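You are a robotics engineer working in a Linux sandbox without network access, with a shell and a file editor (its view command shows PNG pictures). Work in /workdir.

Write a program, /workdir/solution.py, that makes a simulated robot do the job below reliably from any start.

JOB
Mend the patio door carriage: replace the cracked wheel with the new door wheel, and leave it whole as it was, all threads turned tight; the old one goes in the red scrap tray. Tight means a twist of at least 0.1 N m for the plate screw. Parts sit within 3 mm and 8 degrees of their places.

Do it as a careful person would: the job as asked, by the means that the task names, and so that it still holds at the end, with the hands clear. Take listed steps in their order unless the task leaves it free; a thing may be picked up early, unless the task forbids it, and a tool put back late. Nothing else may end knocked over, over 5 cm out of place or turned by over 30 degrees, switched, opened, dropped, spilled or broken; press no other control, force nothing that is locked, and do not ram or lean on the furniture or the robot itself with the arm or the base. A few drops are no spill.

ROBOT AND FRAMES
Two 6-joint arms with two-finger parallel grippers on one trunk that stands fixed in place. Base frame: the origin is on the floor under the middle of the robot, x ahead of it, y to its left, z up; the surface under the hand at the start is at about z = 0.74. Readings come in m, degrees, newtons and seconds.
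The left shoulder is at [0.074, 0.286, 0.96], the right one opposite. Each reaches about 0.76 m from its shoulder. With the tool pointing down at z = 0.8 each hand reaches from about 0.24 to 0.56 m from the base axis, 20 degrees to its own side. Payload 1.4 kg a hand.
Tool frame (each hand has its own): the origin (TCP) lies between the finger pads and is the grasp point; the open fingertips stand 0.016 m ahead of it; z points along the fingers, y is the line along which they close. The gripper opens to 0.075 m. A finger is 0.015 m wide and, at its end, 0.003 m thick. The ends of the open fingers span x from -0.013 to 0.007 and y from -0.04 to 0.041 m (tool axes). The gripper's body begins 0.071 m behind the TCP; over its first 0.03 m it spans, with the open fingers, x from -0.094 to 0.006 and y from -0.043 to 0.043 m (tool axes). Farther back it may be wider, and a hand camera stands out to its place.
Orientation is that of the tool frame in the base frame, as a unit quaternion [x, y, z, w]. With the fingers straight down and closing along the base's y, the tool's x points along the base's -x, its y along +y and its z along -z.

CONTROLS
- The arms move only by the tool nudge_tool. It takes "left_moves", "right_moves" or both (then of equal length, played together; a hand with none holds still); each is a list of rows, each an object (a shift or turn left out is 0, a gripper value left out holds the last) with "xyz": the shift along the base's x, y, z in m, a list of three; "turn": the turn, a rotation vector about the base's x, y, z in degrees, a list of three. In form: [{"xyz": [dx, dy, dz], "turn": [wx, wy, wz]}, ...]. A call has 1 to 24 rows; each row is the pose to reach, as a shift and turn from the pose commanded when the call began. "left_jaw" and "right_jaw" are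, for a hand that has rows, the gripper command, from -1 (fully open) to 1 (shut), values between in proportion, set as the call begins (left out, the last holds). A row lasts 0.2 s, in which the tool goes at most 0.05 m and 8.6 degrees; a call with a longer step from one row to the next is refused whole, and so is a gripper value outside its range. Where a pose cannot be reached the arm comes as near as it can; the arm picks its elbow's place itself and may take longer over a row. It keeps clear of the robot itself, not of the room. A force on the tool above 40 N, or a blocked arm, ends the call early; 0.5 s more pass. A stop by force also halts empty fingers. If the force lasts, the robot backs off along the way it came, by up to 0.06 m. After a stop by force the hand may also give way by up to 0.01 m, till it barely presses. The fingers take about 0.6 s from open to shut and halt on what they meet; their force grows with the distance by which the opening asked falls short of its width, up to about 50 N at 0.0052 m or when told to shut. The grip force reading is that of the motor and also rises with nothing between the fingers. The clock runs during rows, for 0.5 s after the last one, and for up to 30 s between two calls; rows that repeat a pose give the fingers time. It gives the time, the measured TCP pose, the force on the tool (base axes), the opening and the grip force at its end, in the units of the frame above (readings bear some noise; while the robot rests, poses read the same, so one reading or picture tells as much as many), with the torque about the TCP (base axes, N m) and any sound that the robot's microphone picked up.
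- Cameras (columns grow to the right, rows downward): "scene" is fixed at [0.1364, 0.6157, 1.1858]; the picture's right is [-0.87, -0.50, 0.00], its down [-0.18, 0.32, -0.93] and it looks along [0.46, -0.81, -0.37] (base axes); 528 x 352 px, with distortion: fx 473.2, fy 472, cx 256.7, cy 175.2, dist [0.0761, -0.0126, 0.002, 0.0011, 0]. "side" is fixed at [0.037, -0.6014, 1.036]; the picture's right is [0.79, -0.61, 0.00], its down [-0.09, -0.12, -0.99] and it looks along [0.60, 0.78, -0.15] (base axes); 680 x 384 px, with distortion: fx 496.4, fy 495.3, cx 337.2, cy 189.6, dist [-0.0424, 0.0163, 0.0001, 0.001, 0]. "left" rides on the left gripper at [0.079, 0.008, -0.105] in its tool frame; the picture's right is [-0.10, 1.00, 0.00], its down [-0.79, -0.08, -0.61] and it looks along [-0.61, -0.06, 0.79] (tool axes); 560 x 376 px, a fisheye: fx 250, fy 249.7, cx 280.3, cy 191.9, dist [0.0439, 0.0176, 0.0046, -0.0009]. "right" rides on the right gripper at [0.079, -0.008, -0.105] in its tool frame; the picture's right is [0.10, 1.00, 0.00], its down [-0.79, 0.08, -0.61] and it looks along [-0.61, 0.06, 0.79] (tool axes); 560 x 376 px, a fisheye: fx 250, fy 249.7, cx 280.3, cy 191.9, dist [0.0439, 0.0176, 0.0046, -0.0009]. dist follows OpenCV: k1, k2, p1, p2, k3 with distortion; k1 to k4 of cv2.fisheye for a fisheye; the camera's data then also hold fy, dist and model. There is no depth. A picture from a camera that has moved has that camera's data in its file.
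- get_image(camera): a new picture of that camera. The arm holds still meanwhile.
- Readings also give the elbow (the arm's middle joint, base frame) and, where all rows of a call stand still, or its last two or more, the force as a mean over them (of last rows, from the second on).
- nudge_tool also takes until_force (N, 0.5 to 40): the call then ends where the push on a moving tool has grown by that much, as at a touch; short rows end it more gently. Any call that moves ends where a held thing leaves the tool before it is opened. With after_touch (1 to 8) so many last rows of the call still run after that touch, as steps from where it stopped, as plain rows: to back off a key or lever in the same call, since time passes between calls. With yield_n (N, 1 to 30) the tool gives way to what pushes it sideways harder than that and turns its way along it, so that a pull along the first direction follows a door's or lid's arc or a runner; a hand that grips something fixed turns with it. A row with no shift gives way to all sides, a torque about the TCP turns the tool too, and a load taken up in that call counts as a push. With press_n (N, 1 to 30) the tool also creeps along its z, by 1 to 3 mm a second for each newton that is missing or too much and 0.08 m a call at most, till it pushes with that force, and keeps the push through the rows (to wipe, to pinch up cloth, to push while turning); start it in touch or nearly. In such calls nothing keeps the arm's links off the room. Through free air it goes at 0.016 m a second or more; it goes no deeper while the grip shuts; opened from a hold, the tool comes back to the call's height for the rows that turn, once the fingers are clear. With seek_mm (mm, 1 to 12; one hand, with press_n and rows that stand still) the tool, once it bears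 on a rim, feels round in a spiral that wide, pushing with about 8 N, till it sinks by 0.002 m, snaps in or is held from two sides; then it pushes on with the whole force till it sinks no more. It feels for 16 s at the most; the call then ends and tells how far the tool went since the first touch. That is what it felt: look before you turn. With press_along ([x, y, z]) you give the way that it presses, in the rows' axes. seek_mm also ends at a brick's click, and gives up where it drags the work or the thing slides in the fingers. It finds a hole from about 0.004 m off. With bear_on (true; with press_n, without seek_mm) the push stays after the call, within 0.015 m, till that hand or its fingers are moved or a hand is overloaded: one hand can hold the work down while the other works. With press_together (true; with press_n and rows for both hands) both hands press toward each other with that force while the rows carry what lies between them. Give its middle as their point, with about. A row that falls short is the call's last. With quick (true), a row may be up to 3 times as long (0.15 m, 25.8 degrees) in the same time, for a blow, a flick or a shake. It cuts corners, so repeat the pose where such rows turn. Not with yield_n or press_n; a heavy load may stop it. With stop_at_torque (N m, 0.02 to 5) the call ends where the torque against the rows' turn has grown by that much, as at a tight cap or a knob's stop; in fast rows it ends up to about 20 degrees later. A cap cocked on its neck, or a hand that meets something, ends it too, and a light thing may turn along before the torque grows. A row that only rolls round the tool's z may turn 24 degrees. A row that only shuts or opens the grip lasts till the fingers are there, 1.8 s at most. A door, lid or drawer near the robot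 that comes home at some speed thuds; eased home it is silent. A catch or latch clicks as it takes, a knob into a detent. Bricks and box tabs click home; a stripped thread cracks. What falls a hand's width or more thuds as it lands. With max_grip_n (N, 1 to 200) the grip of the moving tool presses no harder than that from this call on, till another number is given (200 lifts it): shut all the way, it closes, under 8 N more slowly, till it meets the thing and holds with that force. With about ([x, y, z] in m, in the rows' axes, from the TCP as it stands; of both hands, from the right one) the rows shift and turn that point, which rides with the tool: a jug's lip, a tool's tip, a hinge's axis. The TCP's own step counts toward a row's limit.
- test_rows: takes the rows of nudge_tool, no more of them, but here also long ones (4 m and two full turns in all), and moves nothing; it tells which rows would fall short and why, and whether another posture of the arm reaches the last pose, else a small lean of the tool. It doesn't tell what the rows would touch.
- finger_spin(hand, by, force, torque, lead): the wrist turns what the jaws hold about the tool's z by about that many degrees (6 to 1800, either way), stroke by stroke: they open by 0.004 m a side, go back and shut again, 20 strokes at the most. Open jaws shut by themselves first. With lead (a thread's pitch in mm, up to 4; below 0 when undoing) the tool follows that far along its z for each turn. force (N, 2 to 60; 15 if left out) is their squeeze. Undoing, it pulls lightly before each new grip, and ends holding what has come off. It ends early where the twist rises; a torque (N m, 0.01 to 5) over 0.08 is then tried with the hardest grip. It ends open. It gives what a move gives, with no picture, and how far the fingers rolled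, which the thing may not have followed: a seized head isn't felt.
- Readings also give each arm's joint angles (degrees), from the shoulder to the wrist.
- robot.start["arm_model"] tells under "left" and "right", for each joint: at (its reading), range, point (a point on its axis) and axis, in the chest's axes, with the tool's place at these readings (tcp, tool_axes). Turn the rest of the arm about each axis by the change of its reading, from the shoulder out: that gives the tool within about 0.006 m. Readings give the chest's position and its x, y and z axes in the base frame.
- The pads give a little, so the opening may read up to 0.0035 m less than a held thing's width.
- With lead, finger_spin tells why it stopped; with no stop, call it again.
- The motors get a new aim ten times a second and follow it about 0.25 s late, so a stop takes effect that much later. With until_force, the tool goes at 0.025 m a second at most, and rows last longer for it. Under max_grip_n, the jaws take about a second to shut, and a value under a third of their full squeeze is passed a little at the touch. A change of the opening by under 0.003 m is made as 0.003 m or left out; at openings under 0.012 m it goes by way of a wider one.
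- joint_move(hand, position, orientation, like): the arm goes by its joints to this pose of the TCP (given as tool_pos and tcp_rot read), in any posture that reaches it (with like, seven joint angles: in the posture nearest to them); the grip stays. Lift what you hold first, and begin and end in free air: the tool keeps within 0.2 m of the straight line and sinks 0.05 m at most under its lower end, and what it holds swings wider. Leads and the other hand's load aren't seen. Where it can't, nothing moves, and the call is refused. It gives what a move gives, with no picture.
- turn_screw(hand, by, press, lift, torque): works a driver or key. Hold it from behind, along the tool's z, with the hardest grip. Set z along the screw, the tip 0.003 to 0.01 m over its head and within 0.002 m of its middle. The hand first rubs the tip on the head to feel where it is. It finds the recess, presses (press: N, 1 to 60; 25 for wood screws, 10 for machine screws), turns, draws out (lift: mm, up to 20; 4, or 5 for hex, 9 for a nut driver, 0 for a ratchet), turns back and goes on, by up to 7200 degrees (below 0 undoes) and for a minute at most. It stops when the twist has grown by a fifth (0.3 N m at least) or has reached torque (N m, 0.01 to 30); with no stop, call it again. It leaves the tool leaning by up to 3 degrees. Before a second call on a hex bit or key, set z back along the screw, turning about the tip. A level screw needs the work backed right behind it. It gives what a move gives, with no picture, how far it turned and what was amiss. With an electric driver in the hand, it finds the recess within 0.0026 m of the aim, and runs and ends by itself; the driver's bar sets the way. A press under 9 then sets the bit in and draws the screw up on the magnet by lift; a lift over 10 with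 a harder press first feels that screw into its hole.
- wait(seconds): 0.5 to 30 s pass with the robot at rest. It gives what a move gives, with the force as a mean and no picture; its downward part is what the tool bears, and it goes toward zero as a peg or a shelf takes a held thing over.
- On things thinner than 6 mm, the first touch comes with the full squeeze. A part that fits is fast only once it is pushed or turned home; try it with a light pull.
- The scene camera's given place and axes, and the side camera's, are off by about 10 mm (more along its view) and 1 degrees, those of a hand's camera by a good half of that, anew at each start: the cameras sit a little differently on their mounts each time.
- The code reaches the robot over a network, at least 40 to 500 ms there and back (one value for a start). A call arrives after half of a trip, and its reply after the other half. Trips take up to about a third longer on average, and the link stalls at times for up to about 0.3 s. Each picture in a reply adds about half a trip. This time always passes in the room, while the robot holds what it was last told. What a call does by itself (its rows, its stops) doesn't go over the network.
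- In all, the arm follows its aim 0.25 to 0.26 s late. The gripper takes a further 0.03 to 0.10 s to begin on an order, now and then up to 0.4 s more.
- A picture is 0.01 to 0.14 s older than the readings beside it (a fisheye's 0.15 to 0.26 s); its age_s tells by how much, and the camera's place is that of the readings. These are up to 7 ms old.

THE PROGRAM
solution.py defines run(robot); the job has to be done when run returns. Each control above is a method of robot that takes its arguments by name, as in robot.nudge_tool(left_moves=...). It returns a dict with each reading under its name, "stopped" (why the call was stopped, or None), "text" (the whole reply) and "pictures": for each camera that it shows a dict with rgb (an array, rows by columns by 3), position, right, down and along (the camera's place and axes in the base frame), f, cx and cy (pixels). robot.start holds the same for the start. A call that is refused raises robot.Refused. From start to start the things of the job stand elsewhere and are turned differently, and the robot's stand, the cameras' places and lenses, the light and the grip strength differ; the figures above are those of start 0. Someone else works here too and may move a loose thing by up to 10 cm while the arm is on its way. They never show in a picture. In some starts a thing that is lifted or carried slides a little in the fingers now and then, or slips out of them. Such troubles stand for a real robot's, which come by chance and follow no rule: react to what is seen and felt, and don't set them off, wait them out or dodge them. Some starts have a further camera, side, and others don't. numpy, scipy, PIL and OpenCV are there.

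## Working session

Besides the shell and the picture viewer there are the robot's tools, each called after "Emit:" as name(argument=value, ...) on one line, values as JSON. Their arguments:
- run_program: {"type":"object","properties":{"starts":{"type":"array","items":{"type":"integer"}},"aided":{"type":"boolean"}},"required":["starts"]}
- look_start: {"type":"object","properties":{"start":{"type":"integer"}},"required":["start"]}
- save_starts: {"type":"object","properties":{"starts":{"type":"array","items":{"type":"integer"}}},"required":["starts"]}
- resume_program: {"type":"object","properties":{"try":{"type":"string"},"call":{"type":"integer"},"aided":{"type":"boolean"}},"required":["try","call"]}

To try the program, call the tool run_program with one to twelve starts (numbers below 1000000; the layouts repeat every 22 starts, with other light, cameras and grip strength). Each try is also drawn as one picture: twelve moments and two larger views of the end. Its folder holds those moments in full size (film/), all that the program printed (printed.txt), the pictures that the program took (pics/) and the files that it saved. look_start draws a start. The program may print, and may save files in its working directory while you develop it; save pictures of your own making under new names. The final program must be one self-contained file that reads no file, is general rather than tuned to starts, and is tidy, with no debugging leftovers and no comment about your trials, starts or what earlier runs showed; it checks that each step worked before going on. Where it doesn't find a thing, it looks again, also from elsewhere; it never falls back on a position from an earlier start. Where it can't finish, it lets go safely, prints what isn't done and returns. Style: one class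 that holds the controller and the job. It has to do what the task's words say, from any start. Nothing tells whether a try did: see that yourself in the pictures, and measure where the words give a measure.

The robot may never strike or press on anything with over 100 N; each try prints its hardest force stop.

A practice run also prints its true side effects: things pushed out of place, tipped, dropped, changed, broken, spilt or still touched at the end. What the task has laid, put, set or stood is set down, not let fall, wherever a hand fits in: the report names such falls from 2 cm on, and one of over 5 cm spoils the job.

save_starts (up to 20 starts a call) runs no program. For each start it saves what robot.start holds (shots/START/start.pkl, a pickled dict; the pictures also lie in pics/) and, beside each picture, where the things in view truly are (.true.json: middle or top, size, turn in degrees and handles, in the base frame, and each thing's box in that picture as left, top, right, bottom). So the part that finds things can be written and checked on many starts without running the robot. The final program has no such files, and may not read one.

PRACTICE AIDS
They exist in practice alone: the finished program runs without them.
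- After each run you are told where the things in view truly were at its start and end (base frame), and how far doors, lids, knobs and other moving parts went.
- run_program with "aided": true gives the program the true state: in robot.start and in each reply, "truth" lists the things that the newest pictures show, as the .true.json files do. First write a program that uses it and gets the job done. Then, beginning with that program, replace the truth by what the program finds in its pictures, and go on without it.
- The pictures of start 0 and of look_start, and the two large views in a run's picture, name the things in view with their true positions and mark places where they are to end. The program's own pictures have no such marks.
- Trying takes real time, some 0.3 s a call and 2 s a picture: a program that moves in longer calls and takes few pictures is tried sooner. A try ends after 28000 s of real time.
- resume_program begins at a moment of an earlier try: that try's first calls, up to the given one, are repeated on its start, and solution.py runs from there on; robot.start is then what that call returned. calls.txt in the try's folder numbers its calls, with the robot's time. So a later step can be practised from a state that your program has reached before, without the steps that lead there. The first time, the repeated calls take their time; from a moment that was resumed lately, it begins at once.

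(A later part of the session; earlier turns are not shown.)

```bash
cd /workdir && ls && wc -l src/*.py && cat src/a_geom.py src/c_arm.py src/d_shapes.py
```

```text
__pycache__
exp
pics
runs
shots
solution.py
src
start0
tools
view
   80 src/a_geom.py
  285 src/b_vision.py
   43 src/c_arm.py
  149 src/d_shapes.py
  453 src/e_control.py
  550 src/f_job.py
 1560 total
"""Mends the patio door carriage: swaps the cracked wheel for the new one."""
import re
from functools import lru_cache
from itertools import chain, combinations

import cv2
import numpy as np
from scipy.spatial import ConvexHull
from scipy.spatial.transform import Rotation

MM = 0.001
DEG = np.pi / 180
UP = np.array([0.0, 0.0, 1.0])


# ---------------------------------------------------------------- poses (4 x 4 matrices)

def pose(xyz=(0, 0, 0), rotvec=(0, 0, 0)):
    out = np.eye(4)
    out[:3, :3] = cv2.Rodrigues(np.array(rotvec, float))[0]
    out[:3, 3] = xyz
    return out


def inv(a):
    out = np.eye(4)
    out[:3, :3] = a[:3, :3].T
    out[:3, 3] = -a[:3, :3].T @ a[:3, 3]
    return out


def apply(a, points):
    return np.asarray(points, float) @ a[:3, :3].T + a[:3, 3]


def twist(step, pivot):
    """The motion that turns by step[3:] about the pivot and shifts by step[:3]."""
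    out = pose(rotvec=step[3:6])
    out[:3, 3] = pivot - out[:3, :3] @ pivot + step[:3]
    return out


def gap(to, start):
    """Shift and rotation vector from one pose to another."""
    turn = Rotation.from_matrix(to[:3, :3] @ start[:3, :3].T).as_rotvec()
    return np.concatenate([to[:3, 3] - start[:3, 3], turn])


def moved(a, step):
    return twist(np.asarray(step, float), a[:3, 3]) @ a


def raised(a, height):
    return pose((0, 0, height)) @ a


def heading(a):
    return np.arctan2(a[1, 0] - a[0, 1], a[0, 0] + a[1, 1])


def standing(xyz, yaw=0.0):
    return pose(xyz, (0, 0, yaw))


def upright(a, height):
    return standing((a[0, 3], a[1, 3], height), heading(a))


def hand_pose(xyz, yaw=0.0, pitch=0.0):
    """Fingers down, tipped forward by pitch, and turned about the vertical by yaw."""
    return standing(xyz, yaw) @ pose(rotvec=(0, np.pi - pitch, 0))


def unit(v):
    return v / (np.linalg.norm(v, axis=-1, keepdims=True) + 1e-12)


def norm(v):
    return np.linalg.norm(v, axis=-1)


# ---------------------------------------------------------------- arms

def make_arm(start, hand):
    """The chain of an arm's six joints, in the base frame, from the robot's own description."""
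    model = start["arm_model"][hand]
    chest = pose(start["chest position"])
    chest[:3, :3] = np.array(start["chest axes"]).T
    used = [k for k, axis in enumerate(model["axis"]) if any(axis)]
    tool = pose(model["tcp"], Rotation.from_matrix(np.array(model["tool_axes"]).T).as_rotvec())
    return {"points": apply(chest, model["point"])[used], "axes": unit(np.array(model["axis"])[used] @ chest[:3, :3].T),
            "home": np.radians(model["at"])[used], "range": np.radians(model["range"])[used], "tool": chest @ tool,
            "used": used}


def forward(arm, angles):
    """The tool's pose at these joint angles, its Jacobian, and a point on each joint's axis."""
    carry, axes, points = np.eye(4), [], []
    for point, axis, turn in zip(arm["points"], arm["axes"], angles - arm["home"]):
        axes.append(carry[:3, :3] @ axis)
        points.append(apply(carry, point))
        carry = carry @ twist(np.concatenate([np.zeros(3), axis * turn]), point)
    tool, axes, points = carry @ arm["tool"], np.array(axes), np.array(points)
    return tool, np.hstack([np.cross(axes, tool[:3, 3] - points), axes]).T, points


def solve(arm, goal, near=None):
    """Joint angles for a tool pose or the nearest one, and the least room in degrees that a joint has left (below 0: none)."""
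    angles = arm["home"].copy() if near is None else near
    low, high = arm["range"].T.copy()
    low[2] = max(low[2], 19 * DEG)
    for _ in range(25 if near is None else 8):
        tool, jacobian, _ = forward(arm, angles)
        error = gap(goal, tool)
        for _ in range(2):
            change = np.linalg.solve(jacobian.T @ jacobian + 1e-6 * np.eye(6), jacobian.T @ error)
            jacobian = jacobian * ~((angles <= low) & (change < 0) | (angles >= high) & (change > 0))
        if norm(change) < 1e-5:
            break
        angles = (angles + change * min(1.0, 0.5 / np.abs(change).max())).clip(low, high)
    room = np.minimum(angles - low, high - angles) * (1, 1, 0.5, 1, 1, 1)
    return angles, room.min() / DEG - norm(error) / MM



# ---------------------------------------------------------------- the things, measured in m
# Each frame lies under its thing's middle. The carriage's has y along the plate and the wheels toward -x.

BENCH = 0.74
PINS = [(-0.006, y) for y in (-0.04, 0.04)]
SCREWS = [(0.0, y) for y in (-0.094, 0.094)]
WHEEL_SEAT, SPACER_SEAT, PLATE_SEAT, PIN_TOP = 0.0157, 0.0315, 0.0382, 0.045
HEAD_TOP, RECESS, THREAD = 0.05, 0.0027, 0.004
BLOCK_TOP, BLOCK_FLOOR, TRAY_FLOOR, BAR_TRAVEL = 0.07, 0.006, 0.004, 0.005

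STAND = box(-0.044, 0.042, -0.1279, 0.1279, 0, 0.0069) + box(-0.0319, 0.0295, -0.1141, 0.1141, 0.0069, 0.0137)
STAND += [piece for x in (-0.0371, 0.035) for y in (-0.1211, 0.1211)
          for piece in disc(x, y, 0.0069, 0.009, 0.0025, "t", 8)]
STAND += box(0.08, 0.1106, -0.1001, -0.0199, 0, 0.0128)
BODY = [piece for ends in ((-0.1053, -0.0831), (0.0831, 0.1053))
        for piece in box(-0.0231, 0.0231, *ends, 0.0137, 0.0379, "ts")]
BODY += box(0.0192, 0.0231, -0.0831, 0.0831, 0.0137, 0.037, "t") + [circle(*xy, 0.0379, 0.0029, 10) for xy in SCREWS]
BODY += [piece for xy in PINS for piece in disc(*xy, 0.0137, 0.0428, 0.006, "s")]
PLATE = box(-0.0231, 0.0231, -0.1052, 0.1052, 0, 0.0066, "tb") + [circle(*xy, 0.0066, 0.0063) for xy in PINS]
PLATE += box(-0.0056, 0.0056, -0.0245, 0.0245, 0.0066, 0.018, "tb")
PLATE += [piece for xy in SCREWS for piece in disc(*xy, 0.0066, 0.016, 0.0055, "")]
WHEEL = disc(0, 0, 0.0012, 0.0148, 0.022, "tb", 40) + [circle(0, 0, 0.0148, 0.006, 14)]
SPACER = disc(0, 0, 0, 0.0058, 0.012, "tb", 32)
BLOCK = box(-0.035, 0.035, -0.0525, 0.0525, 0, BLOCK_TOP) + [circle(0, 0, BLOCK_TOP, 0.0054, 14)]
TRAY = box(-0.048, 0.048, -0.06, 0.06, 0, 0.027)[1:] + box(-0.048, 0.048, -0.06, 0.06, 0, TRAY_FLOOR, "")
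TRAY += [box(*wall, 0, 0.027, "")[0] for wall in ((-0.048, -0.044, -0.06, 0.06), (0.044, 0.048, -0.06, 0.06),
                                                  (-0.048, 0.048, -0.06, -0.056), (-0.048, 0.048, 0.056, 0.06))]
BOARD = [(-0.05, -0.21, 0.002), (-0.05, 0.21, 0.002), (0.1, 0.21, 0.265), (0.1, -0.21, 0.265)]
LEAFLET = outline(BOARD, step=8 * MM) + [solid(BOARD + [(0.14, y, 0) for y in (-0.21, 0.21)])]


def driver_shape(bar=None):
    """The driver, with its tip at the origin and the bar's red end toward -x; bar is the bar's shift along x."""
    corners = [disc(x, y, 0.118, 0.22, 0.006, "s", step=5 * MM) for x in (-0.015, 0.015) for y in (-0.015, 0.015)]
    out = [corner[1] for corner in corners] + [solid(np.vstack([corner[0]["corners"] for corner in corners]))]
    for side in (-1, 1):
        out += [line((side * 0.0195, -0.012, z), (side * 0.0195, 0.012, z)) for z in (0.1135, 0.2193)]
        out += [line((-0.012, side * 0.0195, z), (0.012, side * 0.0195, z)) for z in (0.1135, 0.2193)]
        out += outline([(x, side * 0.0213, z) for x, z, _ in rectangle(-0.013, 0.013, 0.1263, 0.1903, 0)])
    out += disc(0, 0, 0.0944, 0.1135, 0.0142, "bs", 30) + disc(0, 0, 0.0866, 0.0944, 0.0142, "bs", 14, foot=0.007)
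    out += disc(0, 0, 0.007, 0.0866, 0.003, "s") + disc(0, 0, 0, 0.007, 0.0029, "s", step=2 * MM, foot=0.0007)
    if bar is not None:
        out += box(bar - 0.0254, bar + 0.0254, -0.004, 0.004, 0.0984, 0.1067, step=3 * MM, trim=0.5 * MM)
    return out


# How each kind of thing looks from above: its colour, the height where that shows, and its half sizes or radius.
# For what gets carried: its width between the fingers, the height of their tips, the squeeze and its weight in N.
KINDS = {
    "stand": {"shape": STAND, "colour": "blue", "top": 0.01, "half": (0.043, 0.128)},
    "body": {"shape": BODY},
    "block": {"shape": BLOCK, "colour": "yellow", "top": 0.05, "half": (0.04, 0.055)},
    "tray": {"shape": TRAY, "colour": "red", "top": 0.016, "half": (0.05, 0.062)},
    "leaflet": {"shape": LEAFLET, "colour": "white", "top": 0.0, "half": (0.05, 0.22)},
    "driver": {"shape": driver_shape(), "width": 0.042, "squeeze": 200, "weight": 3.1},
    "plate": {"shape": PLATE, "colour": "white", "top": 0.006, "half": (0.023, 0.105),
              "width": 0.051, "tips": 0.008, "squeeze": 40, "weight": 2.7},
    "new wheel": {"shape": WHEEL, "colour": "white", "top": 0.012, "half": (0.023,),
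                  "width": 0.043, "tips": 0.003, "squeeze": 25, "weight": 0.2},
    "cracked wheel": {"shape": WHEEL, "colour": "yellow", "top": 0.012, "half": (0.023,),
                      "width": 0.043, "tips": 0.003, "squeeze": 25, "weight": 0.2},
    "spacer": {"shape": SPACER, "colour": "yellow", "top": 0.005, "half": (0.013,),
               "width": 0.023, "tips": 0.001, "squeeze": 20, "weight": 0.1},
    "good wheel": {"shape": WHEEL},
    "other spacer": {"shape": SPACER},
}


def finger_outline(width):
    """The edges of both fingers that their own camera sees, in the tool's frame."""
    back = np.array([(5.25, 3.3, 15), (5.3, 4.6, 8), (5.5, 6.45, -4), (5.65, 9.45, -16), (5.8, 15.35, -30),
                     (6.0, 20.2, -42), (6.1, 24.9, -54)]) * MM
    face = np.array([(-3.3, 0, 15.5), (-12.8, 0.33, 8), (-22.8, 0.52, -4), (-33.1, 1.35, -15)]) * MM
    tip = np.array([(5.25, 0.4, 16), (5.25, 2.6, 16)]) * MM
    out = []
    for side in (-1, 1):
        for corners, step in ((back, 2 * MM), (face, 3 * MM), (tip, 0.4 * MM)):
            corners = (corners + (0, width / 2, 0)) * (1, side, 1)
            out += [line(a, b, step, 0) for a, b in zip(corners, corners[1:])]
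    return out


@lru_cache(maxsize=None)
def gripper_solids(millimetres):
    """The gripper's fingers, at an opening of so many mm, and its body, in the tool's frame."""
    sections = np.array([(-4, 3.4, 16), (-14, 4.6, 8), (-34, 9.5, -16), (-66, 22, -46), (-94, 26, -66)]) * MM
    out = [solid([(x, side * (millimetres * MM / 2 + y), z) for far, thick, z in pair
                  for x in (far, 0.006) for y in (0, thick)])
           for side in (-1, 1) for pair in zip(sections, sections[1:])]
    return out + box(-0.09, 0.008, -0.05, 0.05, -0.09, -0.06, "") + box(-0.075, -0.013, -0.03, 0.03, -0.25, -0.09, "")


@lru_cache(maxsize=None)
def gripper_points(millimetres):
    """Points all over the gripper and its camera, and how much room each of them wants."""
    pieces = gripper_solids(millimetres) + box(0.075, 0.1, -0.02, 0.02, -0.128, -0.103, "")
    points = np.vstack([outer_points(pieces), line((0, 0, -0.125), (0.075, 0, -0.115), 0.01)["edges"][:, :3]])
    return points, np.minimum(0.08 * (0.016 - points[:, 2]), 0.008)


# ---------------------------------------------------------------- colours, and first guesses of where things are

CELL = 4 * MM


def bench_grid(height, cell=CELL):
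    axes = np.arange(0.2, 0.85, cell), np.arange(-0.6, 0.4, cell), [BENCH + height]
    return np.stack(np.meshgrid(*axes, indexing="ij"), -1)[:, :, 0]


def colours(view, points):
    """How much, from 0 to 1, the view shows each colour at these points. The bench is taken to be grey."""
    if "grey" not in view:
        spots = bench_grid(0, 0.02)[2:-8, 7:-7]
        spots = spots[in_sight(view, spots)]
        view["grey"] = np.median(sample(view["image"], project(view, spots)), 0) if len(spots) > 40 else 110
    r, g, b = np.moveaxis(np.log((sample(view["image"], project(view, points)) + 8) / (view["grey"] + 8)), -1, 0)
    signs = {"blue": b - r - 0.28, "red": r - g - 0.55, "green": g - np.maximum(r, b) - 0.25,
             "yellow": np.minimum(r - b - 0.32, 0.55 - r + g), "white": np.minimum(g - 0.3, 0.32 - np.abs(r - b)),
             "grey": np.minimum(0.2 - np.abs(r - b), 0.7 - np.abs(g))}
    return {name: (0.5 + 5 * sign).clip(0, 1) for name, sign in signs.items()}


def guesses(view, kind, count=3):
    """The upright poses at which the view shows most of the kind's colour, with little of it round about."""
    grid = bench_grid(kind["top"])
    seen = in_sight(view, grid).astype(np.float32)
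    colour = (colours(view, grid)[kind["colour"]] * seen).astype(np.float32)
    reach = int(norm(np.array(kind["half"])) / CELL) + 6
    x, y = np.mgrid[-reach:reach + 1, -reach:reach + 1] * CELL
    yaws = np.arange(-90, 90, 10) * DEG if len(kind["half"]) == 2 else [0.0]
    scores = []
    for yaw in yaws:
        along = np.abs([x * np.cos(yaw) + y * np.sin(yaw), y * np.cos(yaw) - x * np.sin(yaw)])
        beyond = (np.array([np.hypot(x, y)] if len(yaws) == 1 else along).T - kind["half"]).max(-1).T
        shares = []
        for zone in (beyond < 0, (beyond > 0.004) & (beyond < 0.02)):
            zone = (zone / zone.sum()).astype(np.float32)
            sums = [cv2.filter2D(layer, -1, zone, borderType=cv2.BORDER_CONSTANT) for layer in (colour, seen)]
            shares.append(sums[0] / np.maximum(sums[1], 0.7))
        scores.append(shares[0] - shares[1])
    best, out = np.max(scores, 0), []
    while len(out) < count and best.max() > 0.12:
        i, j = np.unravel_index(best.argmax(), best.shape)
        out.append(standing((*grid[i, j, :2], BENCH), yaws[np.argmax([score[i, j] for score in scores])]))
        best[norm(grid - grid[i, j]) < 1.5 * min(kind["half"])] = 0
    return out
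```

```bash
cd /workdir && cat src/b_vision.py
```

```text
# ---------------------------------------------------------------- shapes
# A shape is a list of pieces. A piece may have: "planes", a convex solid that hides what is behind it;
# "edges", points with tangents; "side", the wall of an upright cylinder or cone, whose outline depends on the view.

def solid(corners):
    return {"planes": np.unique(ConvexHull(corners).equations.round(7), axis=0), "corners": np.array(corners)}


def line(a, b, step=4 * MM, trim=1 * MM):
    a, b = np.array(a, float), np.array(b, float)
    length = norm(b - a)
    count = max(1, int(round(length / step)))
    along = (trim + (np.arange(count) + 0.5) / count * (length - 2 * trim))[:, None]
    return {"edges": np.hstack([a + along * unit(b - a), np.tile(unit(b - a), (count, 1))])}


def circle(x, y, z, radius, count=24):
    angle = (np.arange(count) + 0.5) * 2 * np.pi / count
    c, s, o = np.cos(angle), np.sin(angle), np.zeros(count)
    return {"edges": np.stack([x + radius * c, y + radius * s, z + o, -s, c, o], 1)}


def outline(corners, **spacing):
    return [line(a, b, **spacing) for a, b in zip(corners, list(corners[1:]) + [corners[0]])]


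def rectangle(x0, x1, y0, y1, z):
    return [(x0, y0, z), (x1, y0, z), (x1, y1, z), (x0, y1, z)]


def box(x0, x1, y0, y1, z0, z1, edges="tbs", **spacing):
    """A box with the edges of its (t)op, (b)ottom and (s)ides."""
    low, high = rectangle(x0, x1, y0, y1, z0), rectangle(x0, x1, y0, y1, z1)
    out = [solid(low + high)]
    out += outline(high, **spacing) if "t" in edges else []
    out += outline(low, **spacing) if "b" in edges else []
    out += [line(a, b, **spacing) for a, b in zip(low, high)] if "s" in edges else []
    return out


def disc(x, y, z0, z1, radius, edges="tbs", count=24, step=3 * MM, foot=None):
    """An upright cylinder with the edges of its (t)op, (b)ottom and (s)ide; a cone if its foot has another radius."""
    ends = (radius if foot is None else foot, z0, "b"), (radius, z1, "t")
    out = [solid(np.vstack([circle(x, y, z, size, 16)["edges"][:, :3] for size, z, _ in ends]))]
    out += [circle(x, y, z, size, count) for size, z, key in ends if key in edges]
    if "s" in edges:
        out.append({"side": (x, y, line((ends[0][0], 0, z0), (radius, 0, z1), step, 0)["edges"])})
    return out


def placed(shape, at):
    """The shape as it stands at an upright pose."""
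    out = []
    for piece in shape:
        if "corners" in piece:
            out.append(solid(apply(at, piece["corners"])))
        elif "edges" in piece:
            out.append({"edges": np.hstack([apply(at, piece["edges"][:, :3]), piece["edges"][:, 3:] @ at[:3, :3].T])})
        else:
            x, y, z = apply(at, (*piece["side"][:2], 0))
            out.append({"side": (x, y, piece["side"][2] + (0, 0, z, 0, 0, 0))})
    return out


def edge_points(shape, eye):
    """Points and tangents of a shape's edges for an eye in the shape's frame."""
    rows = [piece["edges"] for piece in shape if "edges" in piece]
    for x, y, wall in (piece["side"] for piece in shape if "side" in piece):
        radius, _, z, outward, _, upward = wall.T
        cosine = (radius + outward / upward * (eye[2] - z)) / (np.hypot(eye[0] - x, eye[1] - y) + 1e-9)
        for side in (-1, 1):
            angle = np.arctan2(eye[1] - y, eye[0] - x) + side * np.arccos(cosine.clip(-1, 1))
            c, s = np.cos(angle), np.sin(angle)
            rows.append(np.stack([x + radius * c, y + radius * s, z, outward * c, outward * s, upward], 1)[abs(cosine) < 1])
    return np.vstack(rows)


def outer_points(shape):
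    """The corners of a shape's solids, and points between those of the simpler ones."""
    out = []
    for corners in (piece["corners"] for piece in shape if "corners" in piece):
        pairs = combinations(corners, 2) if len(corners) <= 8 else ()
        out += [corners] + [line(a, b, 0.03, 0)["edges"][:, :3] for a, b in pairs]
    return np.unique(np.vstack(out).round(4), axis=0)


def distance(points, shape, at):
    """How far, at the least, each point lies outside the shape's solids."""
    points = apply(inv(at), points)
    solids = [piece["planes"] for piece in shape if "planes" in piece]
    return np.min([(points @ planes[:, :3].T + planes[:, 3]).max(1) for planes in solids], 0)


def hidden(eye, points, shape, at, margin=-0.25 * MM):
    """Which points the shape's solids, grown by the margin, hide from the eye."""
    back = inv(at)
    eye, points = apply(back, eye), apply(back, points)
    out = np.zeros(len(points), bool)
    for planes in (piece["planes"] for piece in shape if "planes" in piece):
        outside = planes[:, :3] @ eye + planes[:, 3] - margin
        rate = (points - eye) @ planes[:, :3].T
        cross = -outside / np.where(np.abs(rate) < 1e-12, 1e-12, rate)
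        enter = np.where(rate < 0, cross, 0).max(1).clip(0)
        leave = np.where(rate >= 0, cross, 1).min(1).clip(None, 1)
        out |= enter < leave
    return out


# ---------------------------------------------------------------- pictures
# A view is a picture's dict with "pose", the camera's best known pose, and "screens", what may block the view.

def make_view(picture):
    view = dict(picture)
    axes = np.array([picture["right"], picture["down"], picture["along"]]).T
    view["read"] = pose(picture["position"], Rotation.from_matrix(axes).as_rotvec())
    view["pose"] = view["read"].copy()
    view["screens"] = []
    view["image"] = cv2.GaussianBlur(np.asarray(picture["rgb"], np.float32), (0, 0), 0.6)
    return view


def project(view, points):
    p = apply(inv(view["pose"]), points)
    k = view.get("dist", np.zeros(5))
    if view.get("model") == "fisheye":
        radius = np.hypot(p[..., 0], p[..., 1]) + 1e-12
        angle = np.arctan2(radius, p[..., 2])
        a2 = angle ** 2
        scale = angle * (1 + a2 * (k[0] + a2 * (k[1] + a2 * (k[2] + a2 * k[3])))) / radius
        x, y = p[..., 0] * scale, p[..., 1] * scale
        off = angle > 1.15
    else:
        a, b = p[..., 0] / p[..., 2], p[..., 1] / p[..., 2]
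        r2 = a * a + b * b
        scale = 1 + r2 * (k[0] + r2 * (k[1] + r2 * k[4]))
        x = a * scale + 2 * k[2] * a * b + k[3] * (r2 + 2 * a * a)
        y = b * scale + k[2] * (r2 + 2 * b * b) + 2 * k[3] * a * b
        off = (p[..., 2] <= 0) | (r2 > 1.2)
    pixels = np.stack([view["f"] * x + view["cx"], view.get("fy", view["f"]) * y + view["cy"]], -1)
    pixels[off] = -1000
    return pixels


def in_frame(view, pixels, border=3):
    rows, columns = view["image"].shape[:2]
    return ((pixels > border) & (pixels < (columns - 1 - border, rows - 1 - border))).all(-1)


def in_sight(view, points):
    flat = np.reshape(points, (-1, 3))
    seen = in_frame(view, project(view, flat))
    for shape, at, margin in view["screens"]:
        seen[seen] = ~hidden(view["pose"][:3, 3], flat[seen], shape, at, margin)
    return seen.reshape(np.shape(points)[:-1])


def sample(image, pixels):
    flat = np.asarray(pixels, np.float32).reshape(-1, 2)
    padded = np.zeros((-(-len(flat) // 512) * 512 or 512, 2), np.float32)
    padded[:len(flat)] = flat
    out = cv2.remap(image, padded.reshape(-1, 512, 2), None, cv2.INTER_LINEAR, borderMode=cv2.BORDER_REPLICATE)
    return out.reshape(len(padded), -1)[:len(flat)].reshape(np.shape(pixels)[:-1] + image.shape[2:])


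def visible_edges(view, shape, at):
    """The shape's edge points that the view should show, in the shape's frame, with their normals in the picture."""
    eye = view["pose"][:3, 3]
    edges = edge_points(shape, apply(inv(at), eye))
    points = apply(at, edges[:, :3])
    keep = in_sight(view, points)
    keep[keep] = ~hidden(eye, points[keep], shape, at)
    edges, points = edges[keep], points[keep]
    tangents = unit(project(view, points + 1e-5 * edges[:, 3:] @ at[:3, :3].T) - project(view, points))
    return edges[:, :3], tangents[:, ::-1] * (1, -1)


def edge_strength(view, pixels, normals, reach):
    """Colour change per pixel across each edge point, at half-pixel offsets along its normal."""
    offsets = np.arange(-np.ceil(2 * reach) - 2, np.ceil(2 * reach) + 3) / 2
    across = pixels[:, None] + offsets[None, :, None] * normals[:, None]
    along = (normals[:, ::-1] * (1, -1))[:, None]
    colours = sum(sample(view["image"], across + k * along) for k in (-1, 0, 1)) / 3
    return offsets[1:-1], norm(colours[:, 2:] - colours[:, :-2])


def find_edges(view, pixels, normals, reach):
    """For each edge point the offset of the likeliest edge along its normal, and that edge's weight."""
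    offsets, strength = edge_strength(view, pixels, normals, reach)
    before, here, after = strength[:, :-2], strength[:, 1:-1], strength[:, 2:]
    peaks = (here >= before) & (here > after) & (here > 4)
    merit = peaks * np.sqrt(here.clip(0, 60)) * np.exp(-1.5 * (offsets[1:-1] / reach) ** 2)
    index = (np.arange(len(pixels)), merit.argmax(1))
    bend = np.minimum(before[index] - 2 * here[index] + after[index], -1e-6)
    offset = offsets[1:-1][index[1]] + (0.25 * (before[index] - after[index]) / bend).clip(-0.25, 0.25)
    return offset, peaks[index] * ((here[index] - 4) / 14).clip(0, 1)


def spread(shift, turn):
    """Covariance of a twist from its standard deviations in mm and degrees (one value or three each)."""
    return np.diag(np.concatenate([np.ones(3) * shift * MM, np.ones(3) * turn * DEG]) ** 2)


def fit(views, shape, guess, doubt, pivot=None, start=None, reaches=(5, 3.5, 2.5, 2, 1.5, 1.5)):
    """Lays the shape's edges on those in the views. doubt is the covariance of the guess, as a twist about the pivot.

    Returns the pose "at", its covariance "doubt", the "share" of the edges that was found and their "count".
    """
    pivot = guess[:3, 3] if pivot is None else pivot
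    prior = np.linalg.inv(doubt)
    step = np.zeros(6) if start is None else np.array(start, float)
    nudges = 1e-5 * np.eye(6)
    result = {"at": guess, "doubt": doubt, "share": 0.0, "count": 0.0, "step": np.zeros(6), "surprise": 0.0}
    for reach in reaches:
        at = twist(step, pivot) @ guess
        nudged = np.array([twist(step + nudge, pivot) @ guess for nudge in nudges])
        slopes, offsets, weights = [np.zeros((0, 6))], [[]], [[]]
        for view in views:
            local, normals = visible_edges(view, shape, at)
            if len(local):
                pixels = project(view, apply(at, local))
                shifted = project(view, local @ nudged[:, :3, :3].transpose(0, 2, 1) + nudged[:, None, :3, 3])
                slopes.append((((shifted - pixels) * normals).sum(-1) / 1e-5).T.clip(-1e5, 1e5))
                offset, weight = find_edges(view, pixels, normals, reach)
                offsets.append(offset)
                weights.append(weight)
        slopes, offsets, weights = np.vstack(slopes), np.concatenate(offsets), np.concatenate(weights)
        if len(offsets) < 6:
            return result
        change = np.zeros(6)
        for width in (reach, reach * 0.6, reach * 0.4, reach * 0.4):
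            trust = weights / (1 + ((offsets - slopes @ change) / width) ** 2) ** 2
            information = slopes.T @ (slopes * trust[:, None]) + prior
            change = np.linalg.solve(information, slopes.T @ (trust * offsets) - prior @ step)
        step = step + change
        count = float((weights * np.exp(-0.5 * ((offsets - slopes @ change) / 0.6) ** 2)).sum())
        result = {"at": twist(step, pivot) @ guess, "doubt": np.linalg.inv(information), "step": step,
                  "share": count / len(offsets), "count": count, "surprise": float(step @ prior @ step)}
    return result


def search(views, shape, guess, doubt, pivot=None, draws=1500, tries=4):
    """Like fit, but first looks through all the poses that the doubt allows for good places to start from."""
    pivot = guess[:3, 3] if pivot is None else pivot
    root = np.linalg.cholesky(doubt)
    rng = np.random.default_rng(0)
    seen = [(view,) + visible_edges(view, shape, guess) for view in views]
    seen = [(view, local[::len(local) // 150 + 1], normals[::len(local) // 150 + 1])
            for view, local, normals in seen if len(local)]

    def merit(draw, blur):
        steps = draw @ root.T
        turns = Rotation.from_rotvec(steps[:, 3:]).as_matrix().transpose(0, 2, 1)
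        total = -0.004 * (draw ** 2).sum(1)
        for view, local, normals in seen:
            pixels = project(view, (apply(guess, local) - pivot) @ turns + pivot + steps[:, None, :3])
            total += sample_edge_map(view, blur, pixels, normals).mean(1) / len(seen)
        return total

    crowd = rng.normal(size=(draws, 6))
    crowd[0] = 0
    leaders = crowd[np.argsort(-merit(crowd, 3.0))[:12]]
    for blur, stride in ((3.0, 0.4), (3.0, 0.25), (2.0, 0.2), (2.0, 0.12), (1.0, 0.1), (1.0, 0.05)):
        crowd = leaders[:, None] + stride * rng.normal(size=(len(leaders), 50, 6)) * (np.arange(50) > 0)[:, None]
        merits = merit(crowd.reshape(-1, 6), blur).reshape(len(leaders), -1)
        leaders = crowd[np.arange(len(leaders)), merits.argmax(1)][np.argsort(-merits.max(1))]
    fits = [fit(views, shape, guess, doubt, pivot, root @ draw) for draw in leaders[:tries]]
    return max(fits, key=lambda found: found["share"] - 0.002 * found["surprise"])


def sample_edge_map(view, blur, pixels, normals):
    """How much edge of the right direction lies near each pixel."""
    maps = view.setdefault("edge maps", {})
    if blur not in maps:
        dx, dy = (cv2.Sobel(view["image"], cv2.CV_32F, k, 1 - k) / 8 for k in (1, 0))
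        xx, yy, xy = (dx * dx).sum(-1), (dy * dy).sum(-1), (dx * dy).sum(-1)
        size = np.sqrt(xx + yy) + 1e-6
        weight = ((size - 3) / 12).clip(0, 1) / size ** 2
        layers = np.dstack([(xx + yy) * weight, (xx - yy) * weight, 2 * xy * weight]).astype(np.float32)
        maps[blur] = cv2.GaussianBlur(layers, (0, 0), blur) * (1 + blur) / 2
    nx, ny = normals[:, 0], normals[:, 1]
    layers = sample(maps[blur], pixels)
    aligned = layers[..., 1] * (nx * nx - ny * ny) + layers[..., 2] * 2 * nx * ny
    return np.minimum(0.8 * aligned + 0.2 * layers[..., 0], 0.7) * in_frame(view, pixels)
```

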